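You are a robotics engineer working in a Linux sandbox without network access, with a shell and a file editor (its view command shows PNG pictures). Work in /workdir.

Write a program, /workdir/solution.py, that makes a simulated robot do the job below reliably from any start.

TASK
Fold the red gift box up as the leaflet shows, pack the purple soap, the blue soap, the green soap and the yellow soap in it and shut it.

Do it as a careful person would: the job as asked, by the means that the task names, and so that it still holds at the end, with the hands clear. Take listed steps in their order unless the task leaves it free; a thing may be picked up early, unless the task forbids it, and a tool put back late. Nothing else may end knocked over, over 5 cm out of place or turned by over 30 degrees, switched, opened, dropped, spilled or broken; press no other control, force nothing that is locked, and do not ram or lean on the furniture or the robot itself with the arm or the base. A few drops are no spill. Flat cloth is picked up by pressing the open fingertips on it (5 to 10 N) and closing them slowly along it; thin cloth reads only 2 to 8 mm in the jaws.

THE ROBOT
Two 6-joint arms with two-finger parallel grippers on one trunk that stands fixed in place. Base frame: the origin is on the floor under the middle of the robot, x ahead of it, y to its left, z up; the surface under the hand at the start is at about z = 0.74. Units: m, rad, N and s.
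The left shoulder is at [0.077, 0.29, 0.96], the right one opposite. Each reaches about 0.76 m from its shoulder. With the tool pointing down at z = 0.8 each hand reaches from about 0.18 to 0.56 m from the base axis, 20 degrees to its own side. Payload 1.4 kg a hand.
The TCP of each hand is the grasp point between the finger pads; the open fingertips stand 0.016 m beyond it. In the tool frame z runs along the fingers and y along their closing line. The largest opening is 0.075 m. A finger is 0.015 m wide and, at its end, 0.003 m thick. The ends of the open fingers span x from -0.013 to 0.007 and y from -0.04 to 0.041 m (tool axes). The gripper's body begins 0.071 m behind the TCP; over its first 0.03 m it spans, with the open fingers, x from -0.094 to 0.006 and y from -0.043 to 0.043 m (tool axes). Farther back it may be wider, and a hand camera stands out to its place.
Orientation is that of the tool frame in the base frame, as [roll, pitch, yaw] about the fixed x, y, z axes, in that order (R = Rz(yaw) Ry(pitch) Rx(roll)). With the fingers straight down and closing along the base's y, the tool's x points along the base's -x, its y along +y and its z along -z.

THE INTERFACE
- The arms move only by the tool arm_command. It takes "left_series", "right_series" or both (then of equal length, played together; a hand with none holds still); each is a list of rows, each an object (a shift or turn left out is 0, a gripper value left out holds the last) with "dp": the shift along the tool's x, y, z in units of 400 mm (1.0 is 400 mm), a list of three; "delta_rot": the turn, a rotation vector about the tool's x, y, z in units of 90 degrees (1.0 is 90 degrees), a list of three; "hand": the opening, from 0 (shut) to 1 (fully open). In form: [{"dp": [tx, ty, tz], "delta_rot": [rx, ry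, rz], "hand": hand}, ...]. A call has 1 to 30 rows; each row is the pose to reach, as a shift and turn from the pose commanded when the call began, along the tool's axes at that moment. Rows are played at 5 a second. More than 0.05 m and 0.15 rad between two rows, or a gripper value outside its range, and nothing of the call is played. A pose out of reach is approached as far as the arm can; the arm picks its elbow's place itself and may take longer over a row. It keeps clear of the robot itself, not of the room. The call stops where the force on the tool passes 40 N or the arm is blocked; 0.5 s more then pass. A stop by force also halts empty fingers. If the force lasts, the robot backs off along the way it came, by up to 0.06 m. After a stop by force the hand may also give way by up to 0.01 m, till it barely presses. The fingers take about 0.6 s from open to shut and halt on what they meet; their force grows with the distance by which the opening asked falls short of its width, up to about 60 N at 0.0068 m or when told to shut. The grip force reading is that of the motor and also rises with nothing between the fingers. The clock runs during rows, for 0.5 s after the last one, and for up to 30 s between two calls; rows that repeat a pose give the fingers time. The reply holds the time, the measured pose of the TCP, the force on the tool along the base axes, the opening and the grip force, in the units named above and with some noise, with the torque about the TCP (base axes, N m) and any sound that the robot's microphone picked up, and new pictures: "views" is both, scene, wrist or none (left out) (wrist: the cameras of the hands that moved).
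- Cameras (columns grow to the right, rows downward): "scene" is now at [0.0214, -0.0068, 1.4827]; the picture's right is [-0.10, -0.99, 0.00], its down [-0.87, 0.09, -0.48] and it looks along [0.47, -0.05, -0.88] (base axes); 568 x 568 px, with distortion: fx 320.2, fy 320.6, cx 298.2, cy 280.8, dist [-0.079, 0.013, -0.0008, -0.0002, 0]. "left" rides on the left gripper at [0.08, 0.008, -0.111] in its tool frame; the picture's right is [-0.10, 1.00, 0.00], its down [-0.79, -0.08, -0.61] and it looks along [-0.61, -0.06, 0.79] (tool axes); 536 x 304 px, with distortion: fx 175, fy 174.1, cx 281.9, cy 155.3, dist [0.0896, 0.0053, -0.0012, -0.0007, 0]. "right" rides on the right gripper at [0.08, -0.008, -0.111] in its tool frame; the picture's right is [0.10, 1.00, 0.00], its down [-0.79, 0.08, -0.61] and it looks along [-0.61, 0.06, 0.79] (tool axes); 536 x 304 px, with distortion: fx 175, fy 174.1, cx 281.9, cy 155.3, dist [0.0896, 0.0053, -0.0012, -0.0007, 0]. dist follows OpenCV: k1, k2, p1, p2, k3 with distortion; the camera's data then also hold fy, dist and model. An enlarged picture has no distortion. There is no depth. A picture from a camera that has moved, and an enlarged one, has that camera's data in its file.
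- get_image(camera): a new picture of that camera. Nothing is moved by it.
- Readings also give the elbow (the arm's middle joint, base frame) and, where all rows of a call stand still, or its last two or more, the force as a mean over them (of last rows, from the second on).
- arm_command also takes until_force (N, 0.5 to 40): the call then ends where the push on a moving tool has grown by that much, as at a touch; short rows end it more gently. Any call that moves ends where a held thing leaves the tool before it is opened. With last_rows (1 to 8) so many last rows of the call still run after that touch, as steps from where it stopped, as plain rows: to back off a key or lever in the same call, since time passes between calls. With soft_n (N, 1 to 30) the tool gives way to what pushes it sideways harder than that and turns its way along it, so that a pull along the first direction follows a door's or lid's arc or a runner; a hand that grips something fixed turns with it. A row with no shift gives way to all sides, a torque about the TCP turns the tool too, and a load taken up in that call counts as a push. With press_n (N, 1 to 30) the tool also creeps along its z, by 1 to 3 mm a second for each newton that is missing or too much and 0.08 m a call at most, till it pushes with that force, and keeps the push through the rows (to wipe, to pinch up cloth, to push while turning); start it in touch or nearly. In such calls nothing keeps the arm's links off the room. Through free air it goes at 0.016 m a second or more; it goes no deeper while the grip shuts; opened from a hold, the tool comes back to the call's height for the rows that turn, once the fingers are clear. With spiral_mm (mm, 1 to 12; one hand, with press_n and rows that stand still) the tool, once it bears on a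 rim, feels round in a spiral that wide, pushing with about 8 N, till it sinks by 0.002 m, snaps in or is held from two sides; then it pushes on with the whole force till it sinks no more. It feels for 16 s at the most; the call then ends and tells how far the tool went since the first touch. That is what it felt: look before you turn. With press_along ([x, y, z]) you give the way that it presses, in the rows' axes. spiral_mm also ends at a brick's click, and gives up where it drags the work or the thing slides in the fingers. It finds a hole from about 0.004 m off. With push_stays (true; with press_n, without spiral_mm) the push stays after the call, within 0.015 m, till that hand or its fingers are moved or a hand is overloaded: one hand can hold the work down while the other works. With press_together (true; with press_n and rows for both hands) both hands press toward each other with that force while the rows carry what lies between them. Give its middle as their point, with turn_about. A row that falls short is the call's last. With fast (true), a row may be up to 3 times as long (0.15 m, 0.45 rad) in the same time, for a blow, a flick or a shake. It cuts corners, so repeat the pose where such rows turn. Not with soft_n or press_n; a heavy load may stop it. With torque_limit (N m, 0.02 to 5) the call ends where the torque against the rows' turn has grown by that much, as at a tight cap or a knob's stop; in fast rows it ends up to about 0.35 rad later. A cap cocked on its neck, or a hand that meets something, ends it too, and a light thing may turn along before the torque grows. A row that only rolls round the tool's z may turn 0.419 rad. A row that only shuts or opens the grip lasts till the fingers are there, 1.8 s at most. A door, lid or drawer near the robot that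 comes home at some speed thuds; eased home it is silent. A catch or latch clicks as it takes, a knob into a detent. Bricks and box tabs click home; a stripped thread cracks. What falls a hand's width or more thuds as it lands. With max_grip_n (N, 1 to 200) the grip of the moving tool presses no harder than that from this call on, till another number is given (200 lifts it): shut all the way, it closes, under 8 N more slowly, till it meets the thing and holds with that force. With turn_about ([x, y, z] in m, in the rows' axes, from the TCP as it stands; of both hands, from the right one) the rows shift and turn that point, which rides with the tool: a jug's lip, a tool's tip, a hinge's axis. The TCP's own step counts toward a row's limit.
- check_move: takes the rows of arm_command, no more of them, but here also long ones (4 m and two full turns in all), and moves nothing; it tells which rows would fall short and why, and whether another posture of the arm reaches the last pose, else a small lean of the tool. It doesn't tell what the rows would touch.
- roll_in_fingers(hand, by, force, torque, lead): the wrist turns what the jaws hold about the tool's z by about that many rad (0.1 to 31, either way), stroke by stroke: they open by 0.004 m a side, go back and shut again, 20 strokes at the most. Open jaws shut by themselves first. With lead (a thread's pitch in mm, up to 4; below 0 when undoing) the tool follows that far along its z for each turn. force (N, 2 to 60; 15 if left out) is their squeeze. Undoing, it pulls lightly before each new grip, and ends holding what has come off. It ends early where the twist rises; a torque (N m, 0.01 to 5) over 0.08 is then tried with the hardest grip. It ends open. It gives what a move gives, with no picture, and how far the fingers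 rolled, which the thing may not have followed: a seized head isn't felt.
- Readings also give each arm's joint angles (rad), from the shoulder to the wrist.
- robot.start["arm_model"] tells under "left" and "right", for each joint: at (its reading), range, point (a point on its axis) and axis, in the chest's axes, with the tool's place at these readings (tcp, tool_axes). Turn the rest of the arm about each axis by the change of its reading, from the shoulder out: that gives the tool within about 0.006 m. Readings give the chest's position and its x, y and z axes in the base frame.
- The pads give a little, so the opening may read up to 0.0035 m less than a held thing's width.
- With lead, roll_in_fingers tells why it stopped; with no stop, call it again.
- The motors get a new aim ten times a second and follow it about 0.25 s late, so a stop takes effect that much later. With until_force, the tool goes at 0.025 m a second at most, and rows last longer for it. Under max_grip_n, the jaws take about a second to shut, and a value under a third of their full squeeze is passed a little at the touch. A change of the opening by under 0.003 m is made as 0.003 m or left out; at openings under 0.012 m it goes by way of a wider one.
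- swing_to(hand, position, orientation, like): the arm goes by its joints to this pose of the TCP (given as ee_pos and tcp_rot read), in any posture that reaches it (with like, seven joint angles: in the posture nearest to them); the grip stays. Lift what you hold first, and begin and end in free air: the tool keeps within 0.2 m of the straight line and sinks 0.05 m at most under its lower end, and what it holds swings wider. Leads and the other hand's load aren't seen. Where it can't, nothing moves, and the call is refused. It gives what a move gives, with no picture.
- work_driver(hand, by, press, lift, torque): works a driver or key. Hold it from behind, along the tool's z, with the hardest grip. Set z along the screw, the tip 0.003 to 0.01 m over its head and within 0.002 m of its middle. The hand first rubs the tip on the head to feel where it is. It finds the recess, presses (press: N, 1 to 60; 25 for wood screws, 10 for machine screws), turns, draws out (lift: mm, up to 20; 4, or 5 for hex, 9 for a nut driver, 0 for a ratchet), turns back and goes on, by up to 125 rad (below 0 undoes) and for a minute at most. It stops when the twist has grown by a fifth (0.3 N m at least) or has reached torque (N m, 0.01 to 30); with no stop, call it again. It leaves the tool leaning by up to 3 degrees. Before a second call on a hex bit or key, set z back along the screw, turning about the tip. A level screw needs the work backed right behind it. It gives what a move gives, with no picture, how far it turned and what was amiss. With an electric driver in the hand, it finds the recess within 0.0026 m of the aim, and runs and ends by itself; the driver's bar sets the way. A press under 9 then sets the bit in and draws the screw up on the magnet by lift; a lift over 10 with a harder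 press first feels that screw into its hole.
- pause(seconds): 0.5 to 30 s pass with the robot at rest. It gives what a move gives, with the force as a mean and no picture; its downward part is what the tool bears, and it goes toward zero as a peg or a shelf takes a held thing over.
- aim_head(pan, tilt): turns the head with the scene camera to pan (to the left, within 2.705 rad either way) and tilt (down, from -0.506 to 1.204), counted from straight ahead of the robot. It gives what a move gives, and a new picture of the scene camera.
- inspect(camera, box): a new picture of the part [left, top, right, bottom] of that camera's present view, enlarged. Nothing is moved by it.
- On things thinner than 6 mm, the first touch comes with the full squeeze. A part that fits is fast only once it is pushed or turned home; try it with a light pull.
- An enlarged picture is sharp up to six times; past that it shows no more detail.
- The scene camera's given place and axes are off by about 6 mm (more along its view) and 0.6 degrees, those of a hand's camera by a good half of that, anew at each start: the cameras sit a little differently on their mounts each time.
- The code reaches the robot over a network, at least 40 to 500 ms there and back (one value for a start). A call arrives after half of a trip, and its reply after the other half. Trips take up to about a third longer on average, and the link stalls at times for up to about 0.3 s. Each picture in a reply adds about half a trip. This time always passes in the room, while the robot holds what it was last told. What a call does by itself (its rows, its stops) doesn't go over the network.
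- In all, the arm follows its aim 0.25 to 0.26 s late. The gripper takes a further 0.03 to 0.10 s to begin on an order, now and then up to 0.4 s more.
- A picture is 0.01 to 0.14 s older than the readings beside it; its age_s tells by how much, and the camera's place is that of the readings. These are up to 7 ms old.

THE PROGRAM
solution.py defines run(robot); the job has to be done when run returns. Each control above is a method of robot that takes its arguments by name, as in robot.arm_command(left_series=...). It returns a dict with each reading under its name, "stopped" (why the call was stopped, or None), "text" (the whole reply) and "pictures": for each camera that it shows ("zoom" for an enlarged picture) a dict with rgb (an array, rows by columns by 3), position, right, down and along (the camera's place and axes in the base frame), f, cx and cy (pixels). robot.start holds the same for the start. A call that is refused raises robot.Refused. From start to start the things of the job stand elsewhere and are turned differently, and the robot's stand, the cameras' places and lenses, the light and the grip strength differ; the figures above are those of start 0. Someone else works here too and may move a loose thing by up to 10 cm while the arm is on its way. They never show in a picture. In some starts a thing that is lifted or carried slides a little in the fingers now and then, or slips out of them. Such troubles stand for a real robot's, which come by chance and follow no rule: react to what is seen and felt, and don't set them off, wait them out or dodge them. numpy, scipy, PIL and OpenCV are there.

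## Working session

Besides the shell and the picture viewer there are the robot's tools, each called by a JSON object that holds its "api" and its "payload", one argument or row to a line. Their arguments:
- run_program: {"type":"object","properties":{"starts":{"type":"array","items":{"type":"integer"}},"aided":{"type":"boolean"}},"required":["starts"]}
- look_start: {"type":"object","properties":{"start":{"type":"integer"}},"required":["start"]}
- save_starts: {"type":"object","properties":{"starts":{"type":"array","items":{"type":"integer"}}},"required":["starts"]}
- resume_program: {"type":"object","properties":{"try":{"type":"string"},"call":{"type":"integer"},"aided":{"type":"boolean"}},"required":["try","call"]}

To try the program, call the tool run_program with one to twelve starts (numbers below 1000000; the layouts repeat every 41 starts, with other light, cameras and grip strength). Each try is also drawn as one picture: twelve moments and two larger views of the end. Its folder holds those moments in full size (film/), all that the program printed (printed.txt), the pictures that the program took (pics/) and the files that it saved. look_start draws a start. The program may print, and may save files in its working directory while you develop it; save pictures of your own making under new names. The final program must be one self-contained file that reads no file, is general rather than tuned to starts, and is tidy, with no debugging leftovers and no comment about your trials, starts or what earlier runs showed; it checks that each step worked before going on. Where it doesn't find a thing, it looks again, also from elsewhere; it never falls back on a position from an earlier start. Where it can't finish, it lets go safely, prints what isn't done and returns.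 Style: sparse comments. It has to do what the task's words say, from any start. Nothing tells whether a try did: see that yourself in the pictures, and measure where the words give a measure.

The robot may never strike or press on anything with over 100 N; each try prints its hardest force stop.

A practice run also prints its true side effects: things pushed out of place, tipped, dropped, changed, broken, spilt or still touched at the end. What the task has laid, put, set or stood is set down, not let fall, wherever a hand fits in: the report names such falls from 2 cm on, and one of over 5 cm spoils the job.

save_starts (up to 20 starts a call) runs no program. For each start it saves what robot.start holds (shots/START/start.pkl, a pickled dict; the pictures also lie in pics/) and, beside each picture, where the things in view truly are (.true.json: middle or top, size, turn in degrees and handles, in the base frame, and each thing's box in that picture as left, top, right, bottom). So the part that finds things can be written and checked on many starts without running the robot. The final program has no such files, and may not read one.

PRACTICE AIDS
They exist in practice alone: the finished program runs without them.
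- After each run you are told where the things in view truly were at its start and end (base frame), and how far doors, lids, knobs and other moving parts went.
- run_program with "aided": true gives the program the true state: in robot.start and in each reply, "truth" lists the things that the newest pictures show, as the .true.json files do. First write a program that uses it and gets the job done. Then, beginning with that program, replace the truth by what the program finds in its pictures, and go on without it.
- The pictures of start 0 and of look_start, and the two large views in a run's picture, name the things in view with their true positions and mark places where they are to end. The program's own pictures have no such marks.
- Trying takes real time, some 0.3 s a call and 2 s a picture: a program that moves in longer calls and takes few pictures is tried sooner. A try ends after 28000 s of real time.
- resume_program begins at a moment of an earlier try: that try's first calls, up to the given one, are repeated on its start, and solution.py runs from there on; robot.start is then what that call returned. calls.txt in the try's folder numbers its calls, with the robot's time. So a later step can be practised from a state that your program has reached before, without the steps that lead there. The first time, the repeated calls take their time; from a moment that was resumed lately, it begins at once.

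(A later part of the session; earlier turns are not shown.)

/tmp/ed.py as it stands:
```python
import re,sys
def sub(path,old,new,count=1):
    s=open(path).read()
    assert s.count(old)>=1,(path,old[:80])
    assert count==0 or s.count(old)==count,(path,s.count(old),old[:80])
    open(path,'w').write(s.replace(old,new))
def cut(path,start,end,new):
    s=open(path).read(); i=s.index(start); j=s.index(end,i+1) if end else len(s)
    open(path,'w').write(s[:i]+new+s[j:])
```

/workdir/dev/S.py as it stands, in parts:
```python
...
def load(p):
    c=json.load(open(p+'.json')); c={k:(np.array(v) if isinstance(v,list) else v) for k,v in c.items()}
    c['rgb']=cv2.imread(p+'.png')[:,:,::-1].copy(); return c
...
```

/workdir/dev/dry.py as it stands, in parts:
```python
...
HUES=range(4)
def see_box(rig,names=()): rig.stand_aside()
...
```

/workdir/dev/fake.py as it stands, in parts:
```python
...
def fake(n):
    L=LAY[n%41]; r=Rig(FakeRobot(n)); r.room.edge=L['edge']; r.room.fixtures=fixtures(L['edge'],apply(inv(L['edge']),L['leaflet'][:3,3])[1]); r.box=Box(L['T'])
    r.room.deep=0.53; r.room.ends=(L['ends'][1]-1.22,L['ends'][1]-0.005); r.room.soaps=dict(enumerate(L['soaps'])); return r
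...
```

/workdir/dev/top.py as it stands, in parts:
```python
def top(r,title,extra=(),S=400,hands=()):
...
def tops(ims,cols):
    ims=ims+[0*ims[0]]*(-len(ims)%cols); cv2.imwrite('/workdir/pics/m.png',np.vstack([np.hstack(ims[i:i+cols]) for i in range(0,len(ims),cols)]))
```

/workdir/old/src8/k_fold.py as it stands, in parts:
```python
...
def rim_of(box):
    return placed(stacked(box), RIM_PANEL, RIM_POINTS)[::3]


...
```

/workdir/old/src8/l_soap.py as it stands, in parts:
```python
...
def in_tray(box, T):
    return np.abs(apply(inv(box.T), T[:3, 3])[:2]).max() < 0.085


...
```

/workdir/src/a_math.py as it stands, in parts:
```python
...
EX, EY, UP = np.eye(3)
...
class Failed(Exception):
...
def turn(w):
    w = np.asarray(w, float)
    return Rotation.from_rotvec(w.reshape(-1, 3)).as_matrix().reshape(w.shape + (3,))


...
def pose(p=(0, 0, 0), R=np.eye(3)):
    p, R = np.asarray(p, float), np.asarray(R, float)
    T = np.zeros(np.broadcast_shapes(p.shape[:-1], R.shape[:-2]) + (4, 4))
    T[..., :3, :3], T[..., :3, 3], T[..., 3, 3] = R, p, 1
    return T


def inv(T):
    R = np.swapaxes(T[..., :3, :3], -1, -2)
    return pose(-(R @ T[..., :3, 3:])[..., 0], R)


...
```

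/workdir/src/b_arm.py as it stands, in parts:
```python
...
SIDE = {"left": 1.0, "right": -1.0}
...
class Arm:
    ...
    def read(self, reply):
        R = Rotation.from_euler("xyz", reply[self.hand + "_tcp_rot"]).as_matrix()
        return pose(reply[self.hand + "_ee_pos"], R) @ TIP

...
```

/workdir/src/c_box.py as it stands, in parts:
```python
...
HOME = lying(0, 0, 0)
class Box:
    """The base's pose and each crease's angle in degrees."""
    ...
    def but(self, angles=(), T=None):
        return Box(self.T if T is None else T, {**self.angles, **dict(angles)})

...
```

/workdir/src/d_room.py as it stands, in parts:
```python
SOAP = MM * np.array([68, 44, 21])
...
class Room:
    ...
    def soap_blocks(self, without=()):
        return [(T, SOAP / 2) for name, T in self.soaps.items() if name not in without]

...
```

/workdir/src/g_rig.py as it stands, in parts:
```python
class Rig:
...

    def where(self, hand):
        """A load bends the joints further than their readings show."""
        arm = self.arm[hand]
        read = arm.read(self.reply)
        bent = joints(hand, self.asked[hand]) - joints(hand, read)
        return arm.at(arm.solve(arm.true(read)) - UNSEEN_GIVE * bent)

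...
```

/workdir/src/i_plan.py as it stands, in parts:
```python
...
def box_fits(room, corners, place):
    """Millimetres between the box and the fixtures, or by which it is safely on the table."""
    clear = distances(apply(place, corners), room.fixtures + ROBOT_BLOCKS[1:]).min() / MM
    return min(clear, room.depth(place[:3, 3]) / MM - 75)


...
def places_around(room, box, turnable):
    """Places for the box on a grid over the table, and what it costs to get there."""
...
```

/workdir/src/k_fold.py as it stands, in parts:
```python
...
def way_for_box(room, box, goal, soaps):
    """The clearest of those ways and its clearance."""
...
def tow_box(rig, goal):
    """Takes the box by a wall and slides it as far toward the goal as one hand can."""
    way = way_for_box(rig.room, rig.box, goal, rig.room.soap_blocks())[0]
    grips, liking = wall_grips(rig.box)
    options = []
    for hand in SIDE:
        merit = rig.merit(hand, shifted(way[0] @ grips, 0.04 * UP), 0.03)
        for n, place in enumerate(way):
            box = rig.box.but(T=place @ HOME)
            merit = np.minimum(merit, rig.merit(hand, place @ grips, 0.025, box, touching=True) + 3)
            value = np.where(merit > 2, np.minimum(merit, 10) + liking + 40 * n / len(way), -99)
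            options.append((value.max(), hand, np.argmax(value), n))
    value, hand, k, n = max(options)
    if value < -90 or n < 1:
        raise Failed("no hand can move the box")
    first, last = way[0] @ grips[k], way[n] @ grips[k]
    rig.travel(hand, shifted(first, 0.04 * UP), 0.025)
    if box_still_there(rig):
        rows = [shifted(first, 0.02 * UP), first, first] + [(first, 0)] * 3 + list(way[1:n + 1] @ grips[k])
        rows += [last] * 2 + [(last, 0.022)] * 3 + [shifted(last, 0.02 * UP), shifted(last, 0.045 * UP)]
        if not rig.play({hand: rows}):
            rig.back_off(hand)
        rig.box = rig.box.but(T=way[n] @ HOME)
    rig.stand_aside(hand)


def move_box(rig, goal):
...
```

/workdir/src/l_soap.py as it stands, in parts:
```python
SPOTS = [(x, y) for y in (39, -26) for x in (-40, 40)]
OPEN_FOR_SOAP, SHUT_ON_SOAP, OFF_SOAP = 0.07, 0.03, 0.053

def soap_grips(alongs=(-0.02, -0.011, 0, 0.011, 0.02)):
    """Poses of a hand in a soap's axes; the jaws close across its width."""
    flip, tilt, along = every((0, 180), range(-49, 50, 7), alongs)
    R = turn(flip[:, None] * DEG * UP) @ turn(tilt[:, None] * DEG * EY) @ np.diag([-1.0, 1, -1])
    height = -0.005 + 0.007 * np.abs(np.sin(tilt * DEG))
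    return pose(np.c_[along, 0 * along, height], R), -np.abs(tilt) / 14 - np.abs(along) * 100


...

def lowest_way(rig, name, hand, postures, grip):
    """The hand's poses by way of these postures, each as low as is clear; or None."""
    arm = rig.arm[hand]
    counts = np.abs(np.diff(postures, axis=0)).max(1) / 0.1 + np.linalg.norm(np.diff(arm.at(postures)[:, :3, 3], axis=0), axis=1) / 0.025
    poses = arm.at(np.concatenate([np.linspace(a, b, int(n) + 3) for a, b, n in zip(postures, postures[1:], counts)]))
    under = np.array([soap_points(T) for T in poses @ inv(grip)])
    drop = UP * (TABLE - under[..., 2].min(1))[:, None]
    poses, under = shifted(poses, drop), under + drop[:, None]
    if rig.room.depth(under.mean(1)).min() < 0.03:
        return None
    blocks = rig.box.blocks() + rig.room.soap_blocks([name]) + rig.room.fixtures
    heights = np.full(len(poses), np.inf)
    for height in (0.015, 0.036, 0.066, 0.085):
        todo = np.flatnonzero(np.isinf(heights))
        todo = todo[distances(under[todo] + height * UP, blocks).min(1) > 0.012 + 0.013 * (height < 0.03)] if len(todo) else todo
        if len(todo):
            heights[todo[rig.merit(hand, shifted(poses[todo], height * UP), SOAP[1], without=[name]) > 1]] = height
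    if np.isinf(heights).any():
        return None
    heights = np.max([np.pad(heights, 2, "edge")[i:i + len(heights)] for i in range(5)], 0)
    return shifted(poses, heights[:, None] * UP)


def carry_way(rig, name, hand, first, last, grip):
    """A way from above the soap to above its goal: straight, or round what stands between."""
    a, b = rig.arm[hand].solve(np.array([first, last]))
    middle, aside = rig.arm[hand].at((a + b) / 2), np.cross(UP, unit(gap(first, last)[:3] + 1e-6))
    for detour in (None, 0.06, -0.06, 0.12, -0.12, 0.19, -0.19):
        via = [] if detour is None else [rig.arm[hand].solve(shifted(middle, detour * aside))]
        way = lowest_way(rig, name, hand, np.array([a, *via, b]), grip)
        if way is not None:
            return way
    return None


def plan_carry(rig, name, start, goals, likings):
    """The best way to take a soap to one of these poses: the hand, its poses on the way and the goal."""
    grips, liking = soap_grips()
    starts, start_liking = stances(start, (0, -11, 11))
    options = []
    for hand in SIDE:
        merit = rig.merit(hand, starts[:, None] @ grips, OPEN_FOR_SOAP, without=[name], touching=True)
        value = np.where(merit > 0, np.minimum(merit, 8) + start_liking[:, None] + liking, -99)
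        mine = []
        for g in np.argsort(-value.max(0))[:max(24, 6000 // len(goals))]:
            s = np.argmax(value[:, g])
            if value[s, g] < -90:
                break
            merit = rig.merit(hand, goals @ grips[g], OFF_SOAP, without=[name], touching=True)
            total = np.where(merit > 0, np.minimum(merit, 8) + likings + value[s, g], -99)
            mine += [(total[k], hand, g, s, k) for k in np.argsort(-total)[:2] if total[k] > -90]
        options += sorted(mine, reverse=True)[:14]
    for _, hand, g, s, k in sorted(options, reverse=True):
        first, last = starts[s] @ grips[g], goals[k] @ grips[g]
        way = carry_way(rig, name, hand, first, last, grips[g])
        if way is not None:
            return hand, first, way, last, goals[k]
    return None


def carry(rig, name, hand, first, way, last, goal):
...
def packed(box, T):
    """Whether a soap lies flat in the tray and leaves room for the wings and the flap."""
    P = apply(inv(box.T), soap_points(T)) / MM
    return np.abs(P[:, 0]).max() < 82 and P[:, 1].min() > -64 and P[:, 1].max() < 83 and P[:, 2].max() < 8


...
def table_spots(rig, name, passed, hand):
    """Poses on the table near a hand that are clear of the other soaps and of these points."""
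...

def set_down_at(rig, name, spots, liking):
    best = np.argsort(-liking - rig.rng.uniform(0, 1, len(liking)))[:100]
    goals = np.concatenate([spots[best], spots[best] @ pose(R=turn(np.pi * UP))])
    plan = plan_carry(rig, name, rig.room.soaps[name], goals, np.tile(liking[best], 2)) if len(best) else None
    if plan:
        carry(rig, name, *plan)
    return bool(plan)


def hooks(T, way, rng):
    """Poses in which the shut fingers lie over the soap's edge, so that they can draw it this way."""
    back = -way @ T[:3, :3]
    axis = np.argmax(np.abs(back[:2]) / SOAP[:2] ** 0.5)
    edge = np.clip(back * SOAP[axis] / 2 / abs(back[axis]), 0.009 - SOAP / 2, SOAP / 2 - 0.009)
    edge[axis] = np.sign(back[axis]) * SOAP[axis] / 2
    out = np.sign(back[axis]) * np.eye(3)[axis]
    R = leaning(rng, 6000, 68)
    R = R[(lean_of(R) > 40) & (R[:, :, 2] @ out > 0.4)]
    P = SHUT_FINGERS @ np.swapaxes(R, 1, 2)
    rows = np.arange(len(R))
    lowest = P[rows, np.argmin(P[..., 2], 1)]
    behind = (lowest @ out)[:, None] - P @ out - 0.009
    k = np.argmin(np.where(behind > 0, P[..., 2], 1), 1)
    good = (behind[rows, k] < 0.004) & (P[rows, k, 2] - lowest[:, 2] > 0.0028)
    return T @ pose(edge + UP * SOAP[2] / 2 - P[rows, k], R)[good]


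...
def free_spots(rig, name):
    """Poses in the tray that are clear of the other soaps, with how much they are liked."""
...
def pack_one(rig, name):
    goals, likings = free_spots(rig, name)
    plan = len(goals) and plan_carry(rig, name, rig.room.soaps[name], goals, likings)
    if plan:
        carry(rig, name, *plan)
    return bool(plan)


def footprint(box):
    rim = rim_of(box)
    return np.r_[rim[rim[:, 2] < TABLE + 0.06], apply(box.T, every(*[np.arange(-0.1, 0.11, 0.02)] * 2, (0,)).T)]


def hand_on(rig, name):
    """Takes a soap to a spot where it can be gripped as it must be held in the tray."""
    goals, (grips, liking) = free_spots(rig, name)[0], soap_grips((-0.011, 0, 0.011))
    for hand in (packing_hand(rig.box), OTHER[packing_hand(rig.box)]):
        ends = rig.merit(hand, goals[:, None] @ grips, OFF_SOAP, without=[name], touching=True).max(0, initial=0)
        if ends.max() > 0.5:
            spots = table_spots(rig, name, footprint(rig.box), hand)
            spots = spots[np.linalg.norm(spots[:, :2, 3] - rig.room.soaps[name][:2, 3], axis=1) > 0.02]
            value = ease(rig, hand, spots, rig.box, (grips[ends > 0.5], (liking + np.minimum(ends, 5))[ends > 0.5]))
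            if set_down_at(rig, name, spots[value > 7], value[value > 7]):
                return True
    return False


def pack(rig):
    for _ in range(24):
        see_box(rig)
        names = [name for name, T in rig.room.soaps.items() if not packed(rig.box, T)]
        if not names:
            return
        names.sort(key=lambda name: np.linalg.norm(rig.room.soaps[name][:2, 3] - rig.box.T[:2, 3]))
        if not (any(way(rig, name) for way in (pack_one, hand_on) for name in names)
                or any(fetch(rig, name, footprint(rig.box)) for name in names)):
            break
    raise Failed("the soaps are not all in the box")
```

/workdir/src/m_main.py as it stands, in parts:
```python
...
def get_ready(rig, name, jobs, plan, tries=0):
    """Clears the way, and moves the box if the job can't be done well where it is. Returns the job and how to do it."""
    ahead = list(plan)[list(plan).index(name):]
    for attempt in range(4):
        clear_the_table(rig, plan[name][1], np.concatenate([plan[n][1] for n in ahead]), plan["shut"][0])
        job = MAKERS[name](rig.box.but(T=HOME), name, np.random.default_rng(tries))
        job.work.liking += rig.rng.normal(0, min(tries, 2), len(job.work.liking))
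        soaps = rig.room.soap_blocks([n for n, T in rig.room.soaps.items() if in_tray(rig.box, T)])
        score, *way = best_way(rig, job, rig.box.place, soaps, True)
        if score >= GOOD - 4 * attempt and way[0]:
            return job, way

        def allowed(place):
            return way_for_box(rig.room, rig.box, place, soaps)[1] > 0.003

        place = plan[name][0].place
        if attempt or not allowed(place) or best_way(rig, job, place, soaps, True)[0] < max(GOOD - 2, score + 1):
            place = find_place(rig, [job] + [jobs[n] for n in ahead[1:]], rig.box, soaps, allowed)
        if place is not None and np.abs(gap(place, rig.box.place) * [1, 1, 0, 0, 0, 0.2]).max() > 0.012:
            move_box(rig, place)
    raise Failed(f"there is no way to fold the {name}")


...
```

```bash
cd /workdir; cat src/f_see.py src/e_camera.py
```

```text
def rim_pieces(step=0.012):
    """Short pieces of the panels' outlines: the panel, both ends in its axes, and whether the card is cut there."""
    pieces = []
    for i, name in enumerate(PANELS):
        creases = [JOINT[other] for other in CREASES if PANELS[other][0] == name] + [np.eye(4)] * (name != "base")
        for a, b in zip(OUTLINE[name], np.roll(OUTLINE[name], -1, 0)):
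            cut = all(np.abs(apply(inv(J), [a, b])[:, 0]).max() > 1e-4 for J in creases)
            P = np.linspace(a, b, int(np.linalg.norm(b - a) / step) + 2)
            pieces += [(i, ends, cut) for ends in zip(P, P[1:])]
    return (np.array(v) for v in zip(*pieces))


RIM_PANEL, RIM_ENDS, RIM_CUT = rim_pieces()
RIM_FACES = RIM_ENDS[:, [0, 1, 1, 0]] + HALF_CARD * np.outer([1, 1, -1, -1], UP)
RIM_OUT = np.cross(unit(RIM_ENDS[:, 1] - RIM_ENDS[:, 0]), UP)
SLOTS = MM * np.array([[(s * x, y, 1.5) for x, y in ((32, -81.5), (68, -81.5), (68, -77.5), (32, -77.5))] for s in (1, -1)])
MIDDLES, HALVES = (np.array(v) for v in zip(*[(T[:3, 3], half) for T, half in EXTENT.values()]))


def rim_faces(F):
    return RIM_FACES @ np.swapaxes(F[RIM_PANEL, :3, :3], 1, 2) + F[RIM_PANEL, None, :3, 3]


def rim_of(box):
    return rim_faces(np.array(list(box.frames.values()))).mean(1)


def drawn(view, box, T=None):
    """Where a camera should see red: on the card's faces, but not on its cut edges."""
    T = view.T if T is None else T
    F, eye = np.array(list(box.frames.values())), T[:3, 3]
    faces = np.r_[rim_faces(F), apply(box.T, SLOTS)]
    pixels, canvas = view.project(faces, T), view.canvas()
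    eyes = ((eye - F[:, :3, 3])[:, None] @ F[:, :3, :3])[:, 0]
    facing = dot(eyes[RIM_PANEL] - RIM_ENDS[:, 0], RIM_OUT) > 0
    for i, above in enumerate(eyes[:, 2] > 0):
        fill(canvas, pixels[None, :-2][:, RIM_PANEL == i, 0 if above else 3], 255)
    fill(canvas, pixels[:-2][facing & ~RIM_CUT], 255)
    bare = np.r_[facing & RIM_CUT, True, True]
    spots = (faces[bare].mean(1) - F[:, None, :3, 3]) @ F[:, :3, :3]
    rays = eyes[:, None] - spots
    share = -spots[..., 2:] / (rays[..., 2:] + 1e-9)
    covers = (share[..., 0] > 1e-4) & (np.abs(spots + share * rays - MIDDLES[:, None]) < HALVES[:, None]).all(-1)
    fill(canvas, pixels[bare][~covers.any(0)], 70)
    return canvas


def coarse(image, scale):
    small = cv2.resize(image, None, fx=1 / scale, fy=1 / scale, interpolation=cv2.INTER_AREA)
    return cv2.GaussianBlur(np.float32(small), (5, 5), 0.8).ravel()


class Match:
    """Compares drawings with what some views show."""

    def __init__(self, views, shown):
        self.views = views
        self.shown = [np.uint8(255 * image * view.free) for view, image in zip(views, shown)]

    def look(self, drawings, scale):
        return np.concatenate([coarse(image * view.free, scale) for view, image in zip(self.views, drawings)]) / 255

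    def costs(self, candidates, scale):
        shown = self.look(self.shown, scale)
        return np.array([((self.look(drawings, scale) - shown) ** 2).sum() * scale ** 2 for drawings in candidates])

    def drawings(self, box):
        return [drawn(view, box) for view in self.views]

    def best(self, boxes):
        return boxes[np.argmin(self.costs(map(self.drawings, boxes), 4))]

    def fit(self, draw, spread, step, scales, x=None):
        """The numbers for which the drawings match best. A step is what moves them by about a pixel."""
        x = np.zeros(len(spread)) if x is None else x
        for scale in scales:
            shown, drawings = self.look(self.shown, scale), draw(x)
            J = [self.look(draw(x + d), scale) - self.look(draw(x - d), scale) for d in np.diag(step) * scale / 2]
            fatter = self.look([cv2.morphologyEx(d, cv2.MORPH_GRADIENT, np.ones((3, 3))) for d in drawings], scale)
            J = np.r_[J * (spread / step / scale)[:, None], fatter[None] / 3]
            solve = np.linalg.solve(J @ J.T + np.eye(len(J)) / scale, np.c_[J, np.eye(len(J)) / scale])
            for _ in range(2):
                x = x - (solve @ np.r_[self.look(drawings, scale) - shown, x / spread, 0])[:-1] * spread
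                drawings = draw(x)
        return x

    def misfit(self, drawings):
        """The share of the drawings' outlines along which the views show something else."""
        wrong = length = 0
        for view, shown, image in zip(self.views, self.shown, drawings):
            inside = np.uint8(image > 127)
            line = cv2.morphologyEx(inside, cv2.MORPH_GRADIENT, np.ones((2, 2))) * cv2.erode(view.free, np.ones((7, 7))) > 0
            unlike = cv2.morphologyEx(inside ^ np.uint8(shown > 127), cv2.MORPH_OPEN, np.ones((3, 3)))
            wrong, length = wrong + cv2.dilate(unlike, np.ones((5, 5)))[line].sum(), length + line.sum()
        return (wrong + 30) / (length + 30)


def red_in(*views):
    return Match(views, [view.red for view in views])


def slid(T, x):
    return nudged(T, np.r_[x[:2], 0, 0, 0, x[2]])


def fit_box(match, box, loose, scales):
    """Refines the base's pose and the angles, each as freely as loose says."""
    def changed(x):
        angles = {name: max(box.angles[name] + turn, -60 * ("ear" in name)) for name, turn in zip(loose, x[3:])}
        return box.but(angles, slid(box.T, x))

    spread = np.r_[0.03, 0.03, 0.2, list(loose.values())]
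    step = np.r_[MM, MM, 0.005, [{"back": 0.4, "lid": 0.5, "front": 0.8}.get(name, 1.5) for name in loose]]
    return changed(match.fit(lambda x: match.drawings(changed(x)), spread, step, scales))


def edges_seen(view, box, T):
    """Points on the flat blank's outline, the way across it in the picture, and where the red ends along that."""
    faces = rim_faces(np.array(list(box.frames.values())))[RIM_CUT]
    P = np.concatenate([faces[:, 0] + share * (faces[:, 1] - faces[:, 0]) for share in (0.25, 0.5, 0.75)])
    pixels = view.project(P, T)
    along = unit(view.project(P + 0.05 * np.tile(faces[:, 1] - faces[:, 0], (3, 1)), T) - pixels + 1e-9)
    across = along[:, ::-1] * [-1, 1]
    lines = np.float32(pixels[:, None] + across[:, None] * np.arange(-4.5, 4.6, 0.5)[:, None])
    red, free = (cv2.remap(np.float32(image), lines, None, cv2.INTER_LINEAR) for image in (view.red, view.free))
    good = (free.min(1) > 0.9) & (red[:, :3].min(1) > 0.7) & (red[:, -3:].max(1) < 0.3)
    return P[good], across[good], (dot(pixels, across) + (red > 0.5).sum(1) / 4 + red.sum(1) / 4 - 4.75)[good]


def fit_camera(view, box, shift, swing, scales):
    """The camera's true pose, found from the flat blank in its picture, and how uncertain its place is."""
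    middle = view.T[:3, 3] + 0.8 * (view.T[2, 3] - TABLE) * view.T[:3, 2]
    spread = np.repeat([shift, swing], 3)

    def moved(x):
        return shifted(nudged(view.T, x), (turn(x[3:]) - np.eye(3)) @ (view.T[:3, 3] - middle))

    def misfit(x):
        return np.r_[(dot(view.project(P, moved(x)), across) - ends) / 0.3, x / spread]

    x = red_in(view).fit(lambda x: [drawn(view, box, moved(x))], spread, np.repeat([MM, 0.008], 3), scales)
    for _ in range(4):
        P, across, ends = edges_seen(view, box, moved(x))
        fit = least_squares(misfit, x, loss="cauchy", x_scale=spread)
        x = fit.x
    inliers = np.abs(fit.fun) < 2
    J = approx_fprime(x, misfit, 1e-6)[inliers | (np.arange(len(inliers)) >= len(P))]
    return moved(x), np.sqrt(np.trace(np.linalg.inv(J.T @ J)[:3, :3])) / inliers.mean() ** 4


GRID = 0.005
PLAN = np.stack(np.meshgrid(np.arange(-0.3, 1.1, GRID), np.arange(-1, 1, GRID), [TABLE], indexing="ij"), -1)[:, :, 0]


def search_box(view, box, turns):
    """Where on the table the box, turned by one of these angles, covers most red."""
    shown, best = view.at(2 * view.red - 1, PLAN), (-np.inf, None)
    patch = np.stack(np.meshgrid(*[np.arange(-72, 73) * GRID] * 2, [-HALF_CARD], indexing="ij"), -1)[:, :, 0] + box.T[:3, 3]
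    for angle in turns:
        turned = box.but(T=slid(box.T, [0, 0, angle]))
        shadow = np.zeros(patch.shape[:2], np.uint8)
        for block in turned.blocks():
            fill_hull(shadow, (view.on_plane(view.project(block_points(*block)), TABLE) - patch[0, 0])[:, 1::-1] / GRID, 1)
        score = cv2.filter2D(shown, -1, np.float32(shadow), borderType=cv2.BORDER_CONSTANT)
        if score.max() > best[0]:
            best = (score.max(), pose(PLAN.reshape(-1, 3)[np.argmax(score)] + HALF_CARD * UP, turned.T[:3, :3]))
    return box.but(T=best[1])


def search_angles(match, box, names):
    """The few likeliest sets of angles for these panels."""
    step = (3, 6, 11)[len(names) - 1]
    grid = every(*[np.arange(-51 * ("ear" in name), 120 if len(names) == 1 else 100, step) for name in names]).T
    boxes = [box] + [box.but(zip(names, angles)) for angles in grid]
    costs = match.costs(map(match.drawings, boxes), 4)
    costs[1:] += 0.3 * np.abs(grid - [box.angles[name] for name in names]).sum(1)
    return [boxes[k] for k in np.argsort(costs)[:len(names)]]


CHAINS = ("front", "rim", "inner"), ("back", "lid")


def find_box(view, box, earlier):
    """The box as the view shows it, and how badly that fits. Some panels may still stand as they did earlier."""
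    match = red_in(view)
    box = match.best([box.but(earlier), box])
    box = match.best([fit_box(match, X, {}, (16, 8, 4)) for X in (box, search_box(view, box, np.arange(-4, 5) * 0.1))])
    groups = [next((chain for chain in CHAINS if name in chain), (name,)) for name in earlier]
    groups = sorted(set(groups), key=groups.index)
    for group in groups * min(len(groups), 2):
        box = match.best([fit_box(match, X, dict.fromkeys(group, 8), (8, 4)) for X in search_angles(match, box, group)])
    box = fit_box(match, box, {name: 5 if name in earlier else 2 for name in CREASES if name in earlier or box.angles[name]}, (4, 2, 2))
    # The rim is too narrow for its own angle to show.
    both = box.angles["rim"] + box.angles["inner"]
    rim = np.interp(both, [0, 30, 105, 180], [0, 26, 45, 86])
    return box.but({"rim": rim, "inner": both - rim}), match.misfit(match.drawings(box))


def wood_in(view, box):
    """Where the view shows the table's top, which has the colour that is seen around the blank."""
    blank = cv2.dilate(drawn(view, box), np.ones((5, 5))) > 0
    around = (cv2.dilate(np.uint8(blank), np.ones((41, 41))) > 0) & ~blank & (view.free > 0) & (view.tints[..., 1] > 0.08)
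    tint, light = np.median(view.tints[around], 0), view.rgb[..., 0] / np.median(view.rgb[around, 0])
    share = view.tints @ tint / (tint @ tint)
    like = (np.abs(share - 1.3) < 0.75) & (np.linalg.norm(view.tints - share[..., None] * tint, axis=-1) < 0.1) & (light > 0.4)
    like = cv2.morphologyEx(np.uint8(like & ~blank) * view.free, cv2.MORPH_OPEN, np.ones((3, 3)))
    count, parts = cv2.connectedComponents(like)
    near = [k for k in range(1, count) if (around & (parts == k)).sum() > 30]
    far = [k for k in range(1, count) if (parts == k).sum() > 300 and np.median(light[parts == k]) > 0.8]
    rim = (cv2.erode(like, np.ones((3, 3))) < like) & (cv2.erode(view.free * ~blank, np.ones((5, 5))) > 0)
    return np.isin(parts, near), np.isin(parts, near + far), rim


def find_table(view, box, room):
    """Notes the table's front edge and its size. Returns where the view shows its top."""
    near, wood, rim = wood_in(view, box)
    P, everywhere, rim = (view.on_plane(np.argwhere(mask)[:, ::-1], TABLE) for mask in (near, wood, rim & wood))

    def straightness(R):
        return sum((np.unique(np.floor(rim @ way / 0.005 + phase), return_counts=True)[1] ** 2).sum()
                   for way in R.T[:2] for phase in (0, 0.5))

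    R = max(turn(np.arange(0, 90, 0.25)[:, None] * DEG * UP), key=straightness)
    R = min((R @ turn(k * np.pi / 2 * UP) for k in range(4)), key=lambda R: np.ptp(everywhere @ R[:, 0]) - 0.01 * (box.T[:3, 3] @ R[:, 0]))
    front, back = np.percentile(P @ R[:, 0], [0.05, 99.95])
    along = (everywhere @ R)[np.abs(everywhere @ R[:, 0] - (front + back) / 2) < (back - front) / 2, 1]
    room.edge, room.deep, room.ends = pose(R[:, 0] * (front + 0.003) + TABLE * UP, R), back - front, (along.min(), along.max())
    return wood


def leaflet_block(foot, thickness):
    return foot @ pose(R=turn(34 * DEG * EY)) @ pose([thickness / 2, 0, 0.165]), np.array([thickness / 2, 0.21, 0.165])


def find_leaflet(view, box, room, wood):
    """The middle of the leaflet's foot, from the gap that it leaves in the table's top."""
    view.free *= (view.shape(apply(room.edge, every((0.1, room.deep - 0.01), room.ends, (0,)).T)) > 0) & (drawn(view, box) == 0)
    match = Match([view], [~wood])

    def draw(foot):
        return [view.shape(block_points(*leaflet_block(foot, 0.004)))]

    feet = room.edge @ pose(every(np.arange(0.2, room.deep - 0.08, 0.02), np.arange(*room.ends, 0.03), (0,)).T)
    foot = feet[np.argmin(match.costs(map(draw, feet), 4))]
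    return slid(foot, match.fit(lambda x: draw(slid(foot, x)), np.array([0.03, 0.03, 0.03]), np.array([0.003, 0.003, 0.01]), (4, 2, 1)))


def level(T, height):
    return pose(np.r_[T[:2, 3], height + SOAP[2] / 2], frame(UP, T[:3, 0]))


def in_tray(box, T):
    return np.abs(apply(inv(box.T), T[:3, 3])[:2]).max() < 0.085


def find_soap(view, name, box, room, about=None):
    """Where the view shows this soap lying flat, and how badly that fits."""
    shown = cv2.morphologyEx(np.uint8(view.coloured(name)) * view.free, cv2.MORPH_OPEN, np.ones((2, 2)))
    pixels = np.argwhere(shown)[:, ::-1]
    P = view.on_plane(pixels, TABLE + 0.8 * SOAP[2]) if len(pixels) else np.zeros((0, 3))
    likely = room.depth(P) > 0.012 if about is None else np.linalg.norm(P - about, axis=1) < 0.06
    area = likely * (np.linalg.norm(P - view.T[:3, 3], axis=1) / view.f[0]) ** 2
    if area.sum() < 0.15 * SOAP[0] * SOAP[1]:
        return None, np.inf
    middle = max(P[likely][spaced(likely.sum(), 40)], key=lambda p: area[np.linalg.norm(P - p, axis=1) < 0.04].sum())
    near = np.linalg.norm(P - middle, axis=1) < 0.075
    shown[:] = 0
    fill_hull(shown, pixels[near], 1)
    middle, match = pose((P[near].min(0) + P[near].max(0)) / 2), Match([view], [shown])

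    def draw(T):
        return [view.shape(block_points(T, SOAP / 2 - 0.7 * MM))]

    options = [slid(level(middle, TABLE + 2 * HALF_CARD * in_tray(box, middle)), [0, 0, k * np.pi / 12]) for k in range(12)]
    size = np.sqrt(shown.sum() / 250)
    scales = [2 ** max(0, round(np.log2(size * k))) for k in (1.5, 0.75, 0.4)]
    fits = [slid(T, match.fit(lambda x: draw(slid(T, x)), np.array([0.03, 0.03, 0.5]), np.array([0.003, 0.003, 0.1]) / size, scales))
            for T in np.array(options)[np.argsort(match.costs(map(draw, options), scales[0]))[:3]]]
    costs = match.costs(map(draw, fits), scales[-1])
    return fits[np.argmin(costs)], costs.min() / shown.sum()
HUES = {"purple": -57, "blue": -140, "green": 128, "yellow": 78}


def camera_pose(picture):
    R = Rotation.from_matrix(np.c_[picture["right"], picture["down"], picture["along"]]).as_matrix()
    return pose(picture["position"], R)


def white_of(picture):
    """The colour in which a camera shows the walls and the floor, which are grey."""
    pixels = picture["rgb"][::4, ::4].reshape(-1, 3) + 4.0
    pixels = pixels[(pixels.sum(1) > np.percentile(pixels.sum(1), 50)) & (pixels.max(1) < 254)]
    tint = np.log(pixels / pixels[:, 1:2])
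    tint = tint[np.abs(tint - np.median(tint, 0)).max(1) < 0.08]
    return np.exp(np.median(tint, 0)) if len(tint) else np.ones(3)


def fill(canvas, polygons, value):
    cv2.fillPoly(canvas, np.int32(np.clip(polygons, -9000, 9000) * 16 + 0.5), value, shift=4)


def fill_hull(canvas, pixels, value):
    fill(canvas, cv2.convexHull(np.float32(pixels))[None, :, 0], value)


def block_points(T, half, count=2):
    return apply(T, every(*[np.linspace(-1, 1, count)] * 3).T * half)


class View:
    """A picture with the pose that its camera is believed to have, and what the robot leaves free of it."""

    def __init__(self, picture, T, white, balls=()):
        self.T = T
        self.f = np.array([picture["f"], picture.get("fy", picture["f"])])
        self.centre = np.array([picture["cx"], picture["cy"]])
        self.dist = np.zeros(5) if picture.get("dist") is None else np.array(picture["dist"], float)
        self.rgb = np.float32((cv2.GaussianBlur(np.float32(picture["rgb"]), (0, 0), 0.6) + 3) / white)
        self.size = np.array(self.rgb.shape[1::-1])
        black = cv2.morphologyEx(np.uint8((self.rgb.max(-1) < 70) & (np.abs(self.tints) < 0.35).all(-1)), cv2.MORPH_OPEN, np.ones((5, 5)))
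        self.free = 1 - cv2.dilate(black, np.ones((5, 5)))
        around = np.arange(12)[:, None] * np.pi / 6
        for *middle, radius in balls:
            ray, radius = middle - T[:3, 3], radius + 0.004
            if ray @ T[:3, 2] > 0.01 and ray @ ray > 1.5 * radius ** 2:
                x, y, _ = frame(ray, T[:3, 0]).T * radius / np.sqrt(1 - radius ** 2 / (ray @ ray))
                fill_hull(self.free, self.project(middle + x * np.cos(around) + y * np.sin(around)), 0)
        self.cover((shifted(PLATE[0], 0.028 * UP), PLATE[1] - [0.005, 0.005, 0.035]), *MOUNTS)

    def canvas(self):
        return np.zeros(self.size[::-1], np.uint8)

    def cover(self, *blocks):
        for block in blocks:
            P = block_points(*block, 9)
            P = P[(P - self.T[:3, 3]) @ self.T[:3, 2] > 0.02]
            if len(P):
                fill_hull(self.free, self.project(P), 0)
        return self

    def project(self, P, T=None):
        T = self.T if T is None else T
        local = (np.asarray(P, float) - T[:3, 3]) @ T[:3, :3]
        x, y = np.moveaxis(local[..., :2] / np.maximum(local[..., 2:], 0.004), -1, 0)
        k1, k2, p1, p2, k3 = self.dist
        r2 = np.minimum(x * x + y * y, 4)
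        s = 1 + r2 * (k1 + r2 * (k2 + r2 * k3))
        return np.stack([x * s + 2 * p1 * x * y + p2 * (r2 + 2 * x * x),
                         y * s + p1 * (r2 + 2 * y * y) + 2 * p2 * x * y], -1) * self.f + self.centre

    def on_plane(self, pixels, z):
        xy = (np.asarray(pixels, float).reshape(-1, 1, 2) - self.centre) / self.f
        xy = cv2.undistortPoints(xy, np.eye(3), self.dist)[:, 0]
        rays = np.c_[xy, np.ones(len(xy))] @ self.T[:3, :3].T
        return self.T[:3, 3] + rays * ((z - self.T[2, 3]) / np.minimum(rays[:, 2:], -1e-3))

    def at(self, image, P):
        """What an image of this view holds at a grid of points; 0 where they aren't seen."""
        return cv2.remap(np.float32(image * self.free), np.float32(self.project(P)), None, cv2.INTER_LINEAR)

    @cached_property
    def tints(self):
        return np.log(self.rgb[..., :2] / self.rgb[..., 1:])

    @cached_property
    def red(self):
        """How surely each pixel shows the card's red face. Thin lines, as of a cut edge, count double."""
        pale = np.exp(-self.tints[..., 0])
        pale = 2 * pale - cv2.morphologyEx(pale, cv2.MORPH_OPEN, np.ones((7, 7)))
        return np.clip((0.74 - pale) / 0.28, 0, 1) * (self.tints[..., 1] > -0.45)

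    def coloured(self, name):
        strengths = self.tints @ np.array([(np.cos(hue * DEG), np.sin(hue * DEG)) for hue in (HUES[name], 10, *HUES.values())]).T
        return (strengths[..., 0] >= np.maximum(0.5, strengths.max(-1))) & (self.rgb.max(-1) > 35)

    def inside(self, pixels):
        return ((pixels > 0) & (pixels < self.size - 1)).all(-1)

    def shape(self, P):
        canvas = self.canvas()
        fill_hull(canvas, self.project(P), 255)
        return canvas


def hidden(eye, P, balls):
    middles = balls[:, :3] - eye
    return (dot(middles, middles)[:, None] - (middles @ unit(P - eye).T) ** 2 < balls[:, 3:] ** 2).any(0)
```

```bash
cd /workdir; export OMP_NUM_THREADS=1 OPENBLAS_NUM_THREADS=1; cat > dev/t50.py <<'E'
exec(open('/workdir/dev/fake.py').read())
exec(open('/workdir/dev/top.py').read())
ims=[]
for n in map(int,sys.argv[1:]):
    r=fake(n); ims.append(top(r,'%d start'%n))
    room,T,A=pickle.load(open(f'/tmp/dry{n}.pkl','rb')); r.room=room; r.box=Box(T,A); ims.append(top(r,'%d end'%n))
tops(ims,4)
E
python dev/t50.py 34 20
```

```text
(no output)
```

View /workdir/pics/m.png

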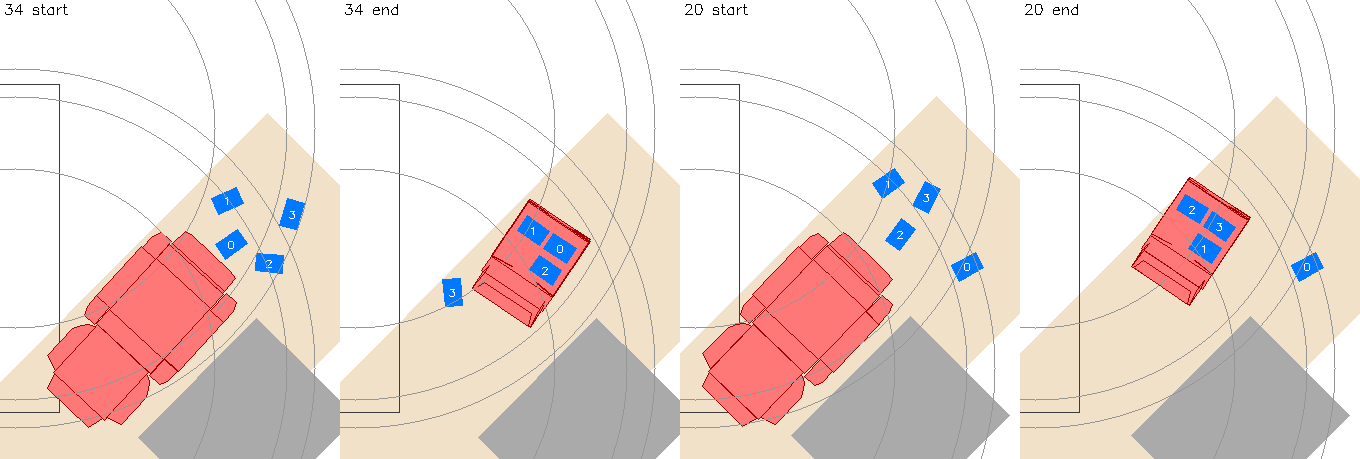

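```bash
cd /workdir; export OMP_NUM_THREADS=1 OPENBLAS_NUM_THREADS=1; head -5 dev/S.py; (V=1 timeout 500 python dev/dry.py 34 > /tmp/a.txt 2>&1 &  V=1 timeout 500 python dev/dry.py 20 > /tmp/b.txt 2>&1; wait); cat /tmp/a.txt /tmp/b.txt
```

```text
import glob,json,pickle,os,sys
for _f in sorted(glob.glob('/workdir/src/[a-w]_*.py')): exec(compile(open(_f).read(),_f,'exec'))
np.set_printoptions(precision=3,suppress=True,linewidth=200)
def load(p):
    c=json.load(open(p+'.json')); c={k:(np.array(v) if isinstance(v,list) else v) for k,v in c.items()}
34 p1L(62,386) p0L(42,466) p2R(62,246) hookL80/64 hookL80/40 p2L(182,366) p3R(42,246) drag[145,-90] side+L side-R fe+L tow[95,-135] fe-L p3L(42,286) tow[95,45] frontL frontL be+R be-R tow[120,180] wing+L p3L(162,-214) wing-R flapR lidR backR PK2L PK1L PK0L p3R(42,-54) p3R(42,-94) p3R(42,-54) p3R(42,-94) p3R(42,-54) p3R(42,-94) p3R(42,-54) p3R(42,-94) p3R(42,-54) p3R(42,-94) p3R(42,-54) p3R(42,-94) p3R(42,-54) p3R(42,-94) p3R(42,-54) p3R(42,-94) p3R(42,-54) p3R(42,-94) p3R(42,-54) p3R(42,-94) p3R(42,-54) FAILED the soaps are not all in the box | 451 101s
20 p1L(42,469) p2R(262,289) hookL80/40 p3L(102,409) side+L side-R fe+L tow[95,-45] fe-L tow[95,135] frontL frontL be+R be-R tow[95,225] wing+L wing-R flapR lidR backR PK2R PK3L PK1L FAILED the soaps are not all in the box | 281 40s
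```

```bash
cd /workdir; export OMP_NUM_THREADS=1 OPENBLAS_NUM_THREADS=1; cat > /tmp/e.py <<'E'
exec(open('/workdir/dev/ed.py').read())
p='src/l_soap.py'
sub(p,'def lowest_way(rig, name, hand, postures, grip):','def lowest_way(rig, name, hand, postures, grip, levels):')
sub(p,'for height in (0.015, 0.036, 0.066, 0.085):','for height in levels:')
sub(p,'def carry_way(rig, name, hand, first, last, grip):','def carry_way(rig, name, hand, first, last, grip, levels):')
sub(p,'np.array([a, *via, b]), grip)','np.array([a, *via, b]), grip, levels)')
sub(p,'''    for _, hand, g, s, k in sorted(options, reverse=True):
        first, last = starts[s] @ grips[g], goals[k] @ grips[g]
        way = carry_way(rig, name, hand, first, last, grips[g])
''','''    for levels, (_, hand, g, s, k) in itertools.product((HEIGHTS[:4], HEIGHTS), sorted(options, reverse=True)):
        first, last = starts[s] @ grips[g], goals[k] @ grips[g]
        way = carry_way(rig, name, hand, first, last, grips[g], levels)
''')
sub(p,'OPEN_FOR_SOAP, SHUT_ON_SOAP','HEIGHTS = 0.015, 0.036, 0.066, 0.085, 0.12, 0.16, 0.2\nOPEN_FOR_SOAP, SHUT_ON_SOAP')
cut(p,'def set_down_at','def hooks','''def set_down_at(rig, name, spots, liking):
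    order = np.argsort(-liking - rig.rng.uniform(0, 1, len(liking)))
    for some in (order[:100], rig.rng.permutation(order[100:])[:150]):
        goals = np.concatenate([spots[some], spots[some] @ pose(R=turn(np.pi * UP))])
        plan = len(some) and plan_carry(rig, name, rig.room.soaps[name], goals, np.tile(liking[some], 2))
        if plan:
            carry(rig, name, *plan)
            return True
    return False


''')
s=open(p).read(); s=s[:s.index('def hand_on')]+'''def hand_on(rig, name):
    """Takes a soap to a spot from which fewer moves bring it into the tray."""
    grips, liking = soap_grips((-0.011, 0.011))
    spots = np.concatenate([rig.rng.permutation(table_spots(rig, name, footprint(rig.box), hand))[:400] for hand in SIDE])
    spots = spots[np.linalg.norm(spots[:, :2, 3] - rig.room.soaps[name][:2, 3], axis=1) > 0.03]
    starts, ends = (np.array([rig.merit(hand, poses[:, None] @ grips, opening, None, True, [name], True) for hand in SIDE])
                    for poses, opening in ((spots, OPEN_FOR_SOAP), (free_spots(rig, name)[0], OFF_SOAP)))
    for moves in (1, 2):
        ends = ends.max(1, keepdims=True, initial=0)
        value = np.where((starts > 3) & (ends > 0.5), np.minimum(starts, 8) + np.minimum(ends, 5) + liking, 0).max((0, 2))
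        if set_down_at(rig, name, spots[value > 2], value[value > 2]):
            return True
        ends = starts[:, value > 2]
    return False


def make_room(rig, names):
    """Moves the box to where one of these soaps can be put in, or else anywhere away from them."""
    room, (grips, _) = rig.room, soap_grips()
    others = [room.soaps[name] for name in room.soaps if not in_tray(rig.box, room.soaps[name])]
    places, cost = places_around(room, rig.box, True)
    inside, corners = inv(rig.box.place) @ free_spots(rig, names[0])[0][::4], rim_of(rig.box.but(T=HOME))
    options = []
    for k in np.argsort(cost + rig.rng.uniform(0, 1.5, len(cost))):
        box = rig.box.but(T=places[k] @ HOME)
        if (cost[k] > 0.7 and box_fits(room, corners, places[k]) > 10
                and way_for_box(room, rig.box, places[k], [(T, SOAP / 2) for T in others])[1] > 0.003):
            merit = [np.minimum(*(rig.merit(hand, poses[:, None] @ grips, OPEN_FOR_SOAP, box, True, HUES, True).max(0, initial=0)
                                  for poses in (np.array([room.soaps[name] for name in names]), places[k] @ inside)))
                     for hand in SIDE]
            options.append((min(np.max(merit), 5) - cost[k] / 2, k))
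        if len(options) > 60:
            break
    if options:
        move_box(rig, places[max(options)[1]])


def pack(rig):
    idle = 0
    for _ in range(30):
        see_box(rig)
        names = [name for name, T in rig.room.soaps.items() if not packed(rig.box, T)]
        if not names:
            return
        names.sort(key=lambda name: np.linalg.norm(rig.room.soaps[name][:2, 3] - rig.box.T[:2, 3]))
        if any(pack_one(rig, name) for name in names):
            idle = 0
        elif idle < 4 and any(way(rig, name) for way in (hand_on, draw_nearer) for name in names):
            idle += 1
        else:
            make_room(rig, names)
            idle = 0
    raise Failed("the soaps are not all in the box")
'''
open(p,'w').write(s)
p='src/g_rig.py'
sub(p,'''    def where(self, hand):''','''    def packed(self):
        return [name for name, T in self.room.soaps.items() if in_tray(self.box, T)]

    def note(self, box):
        """Notes how the box stands now; the soaps in it have gone along."""
        for name in self.packed():
            self.room.soaps[name] = box.T @ inv(self.box.T) @ self.room.soaps[name]
        self.box = box

    def where(self, hand):''')
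sub(p,'def packed(self)','def inside(self)'); sub(p,'in self.packed()','in self.inside()')
p='src/k_fold.py'
sub(p,'goal, rig.room.soap_blocks())[0]','goal, rig.room.soap_blocks(rig.inside()))[0]')
sub(p,'''            merit = np.minimum(merit, rig.merit(hand, place @ grips, 0.025, box, touching=True) + 3)
''','''            merit = np.minimum(merit, rig.merit(hand, place @ grips, 0.025, box, False, rig.inside() if n else (), True) + 3)
''')
sub(p,'rig.box = rig.box.but(T=way[n] @ HOME)','rig.note(rig.box.but(T=way[n] @ HOME))')
p='src/m_main.py'
sub(p,'rig.room.soap_blocks([n for n, T in rig.room.soaps.items() if in_tray(rig.box, T)])','rig.room.soap_blocks(rig.inside())')
p='src/l_soap.py'
sub(p,'''    others = [room.soaps[name] for name in room.soaps if not in_tray(rig.box, room.soaps[name])]
''','')
sub(p,'[(T, SOAP / 2) for T in others]','room.soap_blocks(rig.inside())')
E
python /tmp/e.py; (V=1 timeout 500 python dev/dry.py 34 > /tmp/a.txt 2>&1 &  V=1 timeout 500 python dev/dry.py 20 > /tmp/b.txt 2>&1; wait); cat /tmp/a.txt /tmp/b.txt
```

```text
34 p1L(62,386) p0L(42,466) p2R(62,246) hookL80/64 hookL80/40 p2L(182,366) p3R(42,246) drag[145,-90] side+L side-R fe+L tow[95,-135] fe-L p3L(42,286) tow[95,45] frontL frontL be+R be-R tow[120,180] wing+L p3L(162,-214) wing-R flapR lidR backR PK2L PK1L PK0L p3R(42,-74) p3R(62,-114) p3R(42,-74) p3R(62,-114) tow[120,135] p3R(162,-194) p3R(362,-419) p3R(342,-359) p3R(222,-279) tow[120,180] p3R(42,-74) p3R(62,-114) p3R(42,-54) p3L(62,-119) tow[120,225] p3L(82,-79) p3L(42,-39) p3L(42,-79) p3L(42,-34) tow[120,270] p3R(42,-74) p3R(42,6) p3R(42,-54) p3R(42,6) tow[120,315] p3R(42,-79) p3R(42,66) FAILED the soaps are not all in the box | 483 165s
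20 p1L(42,469) p2R(262,289) hookL80/40 p3L(102,409) side+L side-R fe+L tow[95,-45] fe-L tow[95,135] frontL frontL be+R be-R tow[95,225] wing+L wing-R flapR lidR backR PK2R PK3L PK1L tow[95,270] tow[95,315] tow[95,360] tow[95,315] tow[95,360] tow[95,315] tow[95,360] tow[95,315] tow[95,360] tow[95,315] tow[95,360] tow[95,315] tow[95,360] tow[95,315] tow[95,360] tow[95,315] tow[95,360] tow[95,315] tow[95,360] tow[95,315] tow[95,360] tow[95,315] tow[95,360] tow[95,315] tow[95,360] tow[95,315] tow[95,360] FAILED the soaps are not all in the box | 362 101s
```

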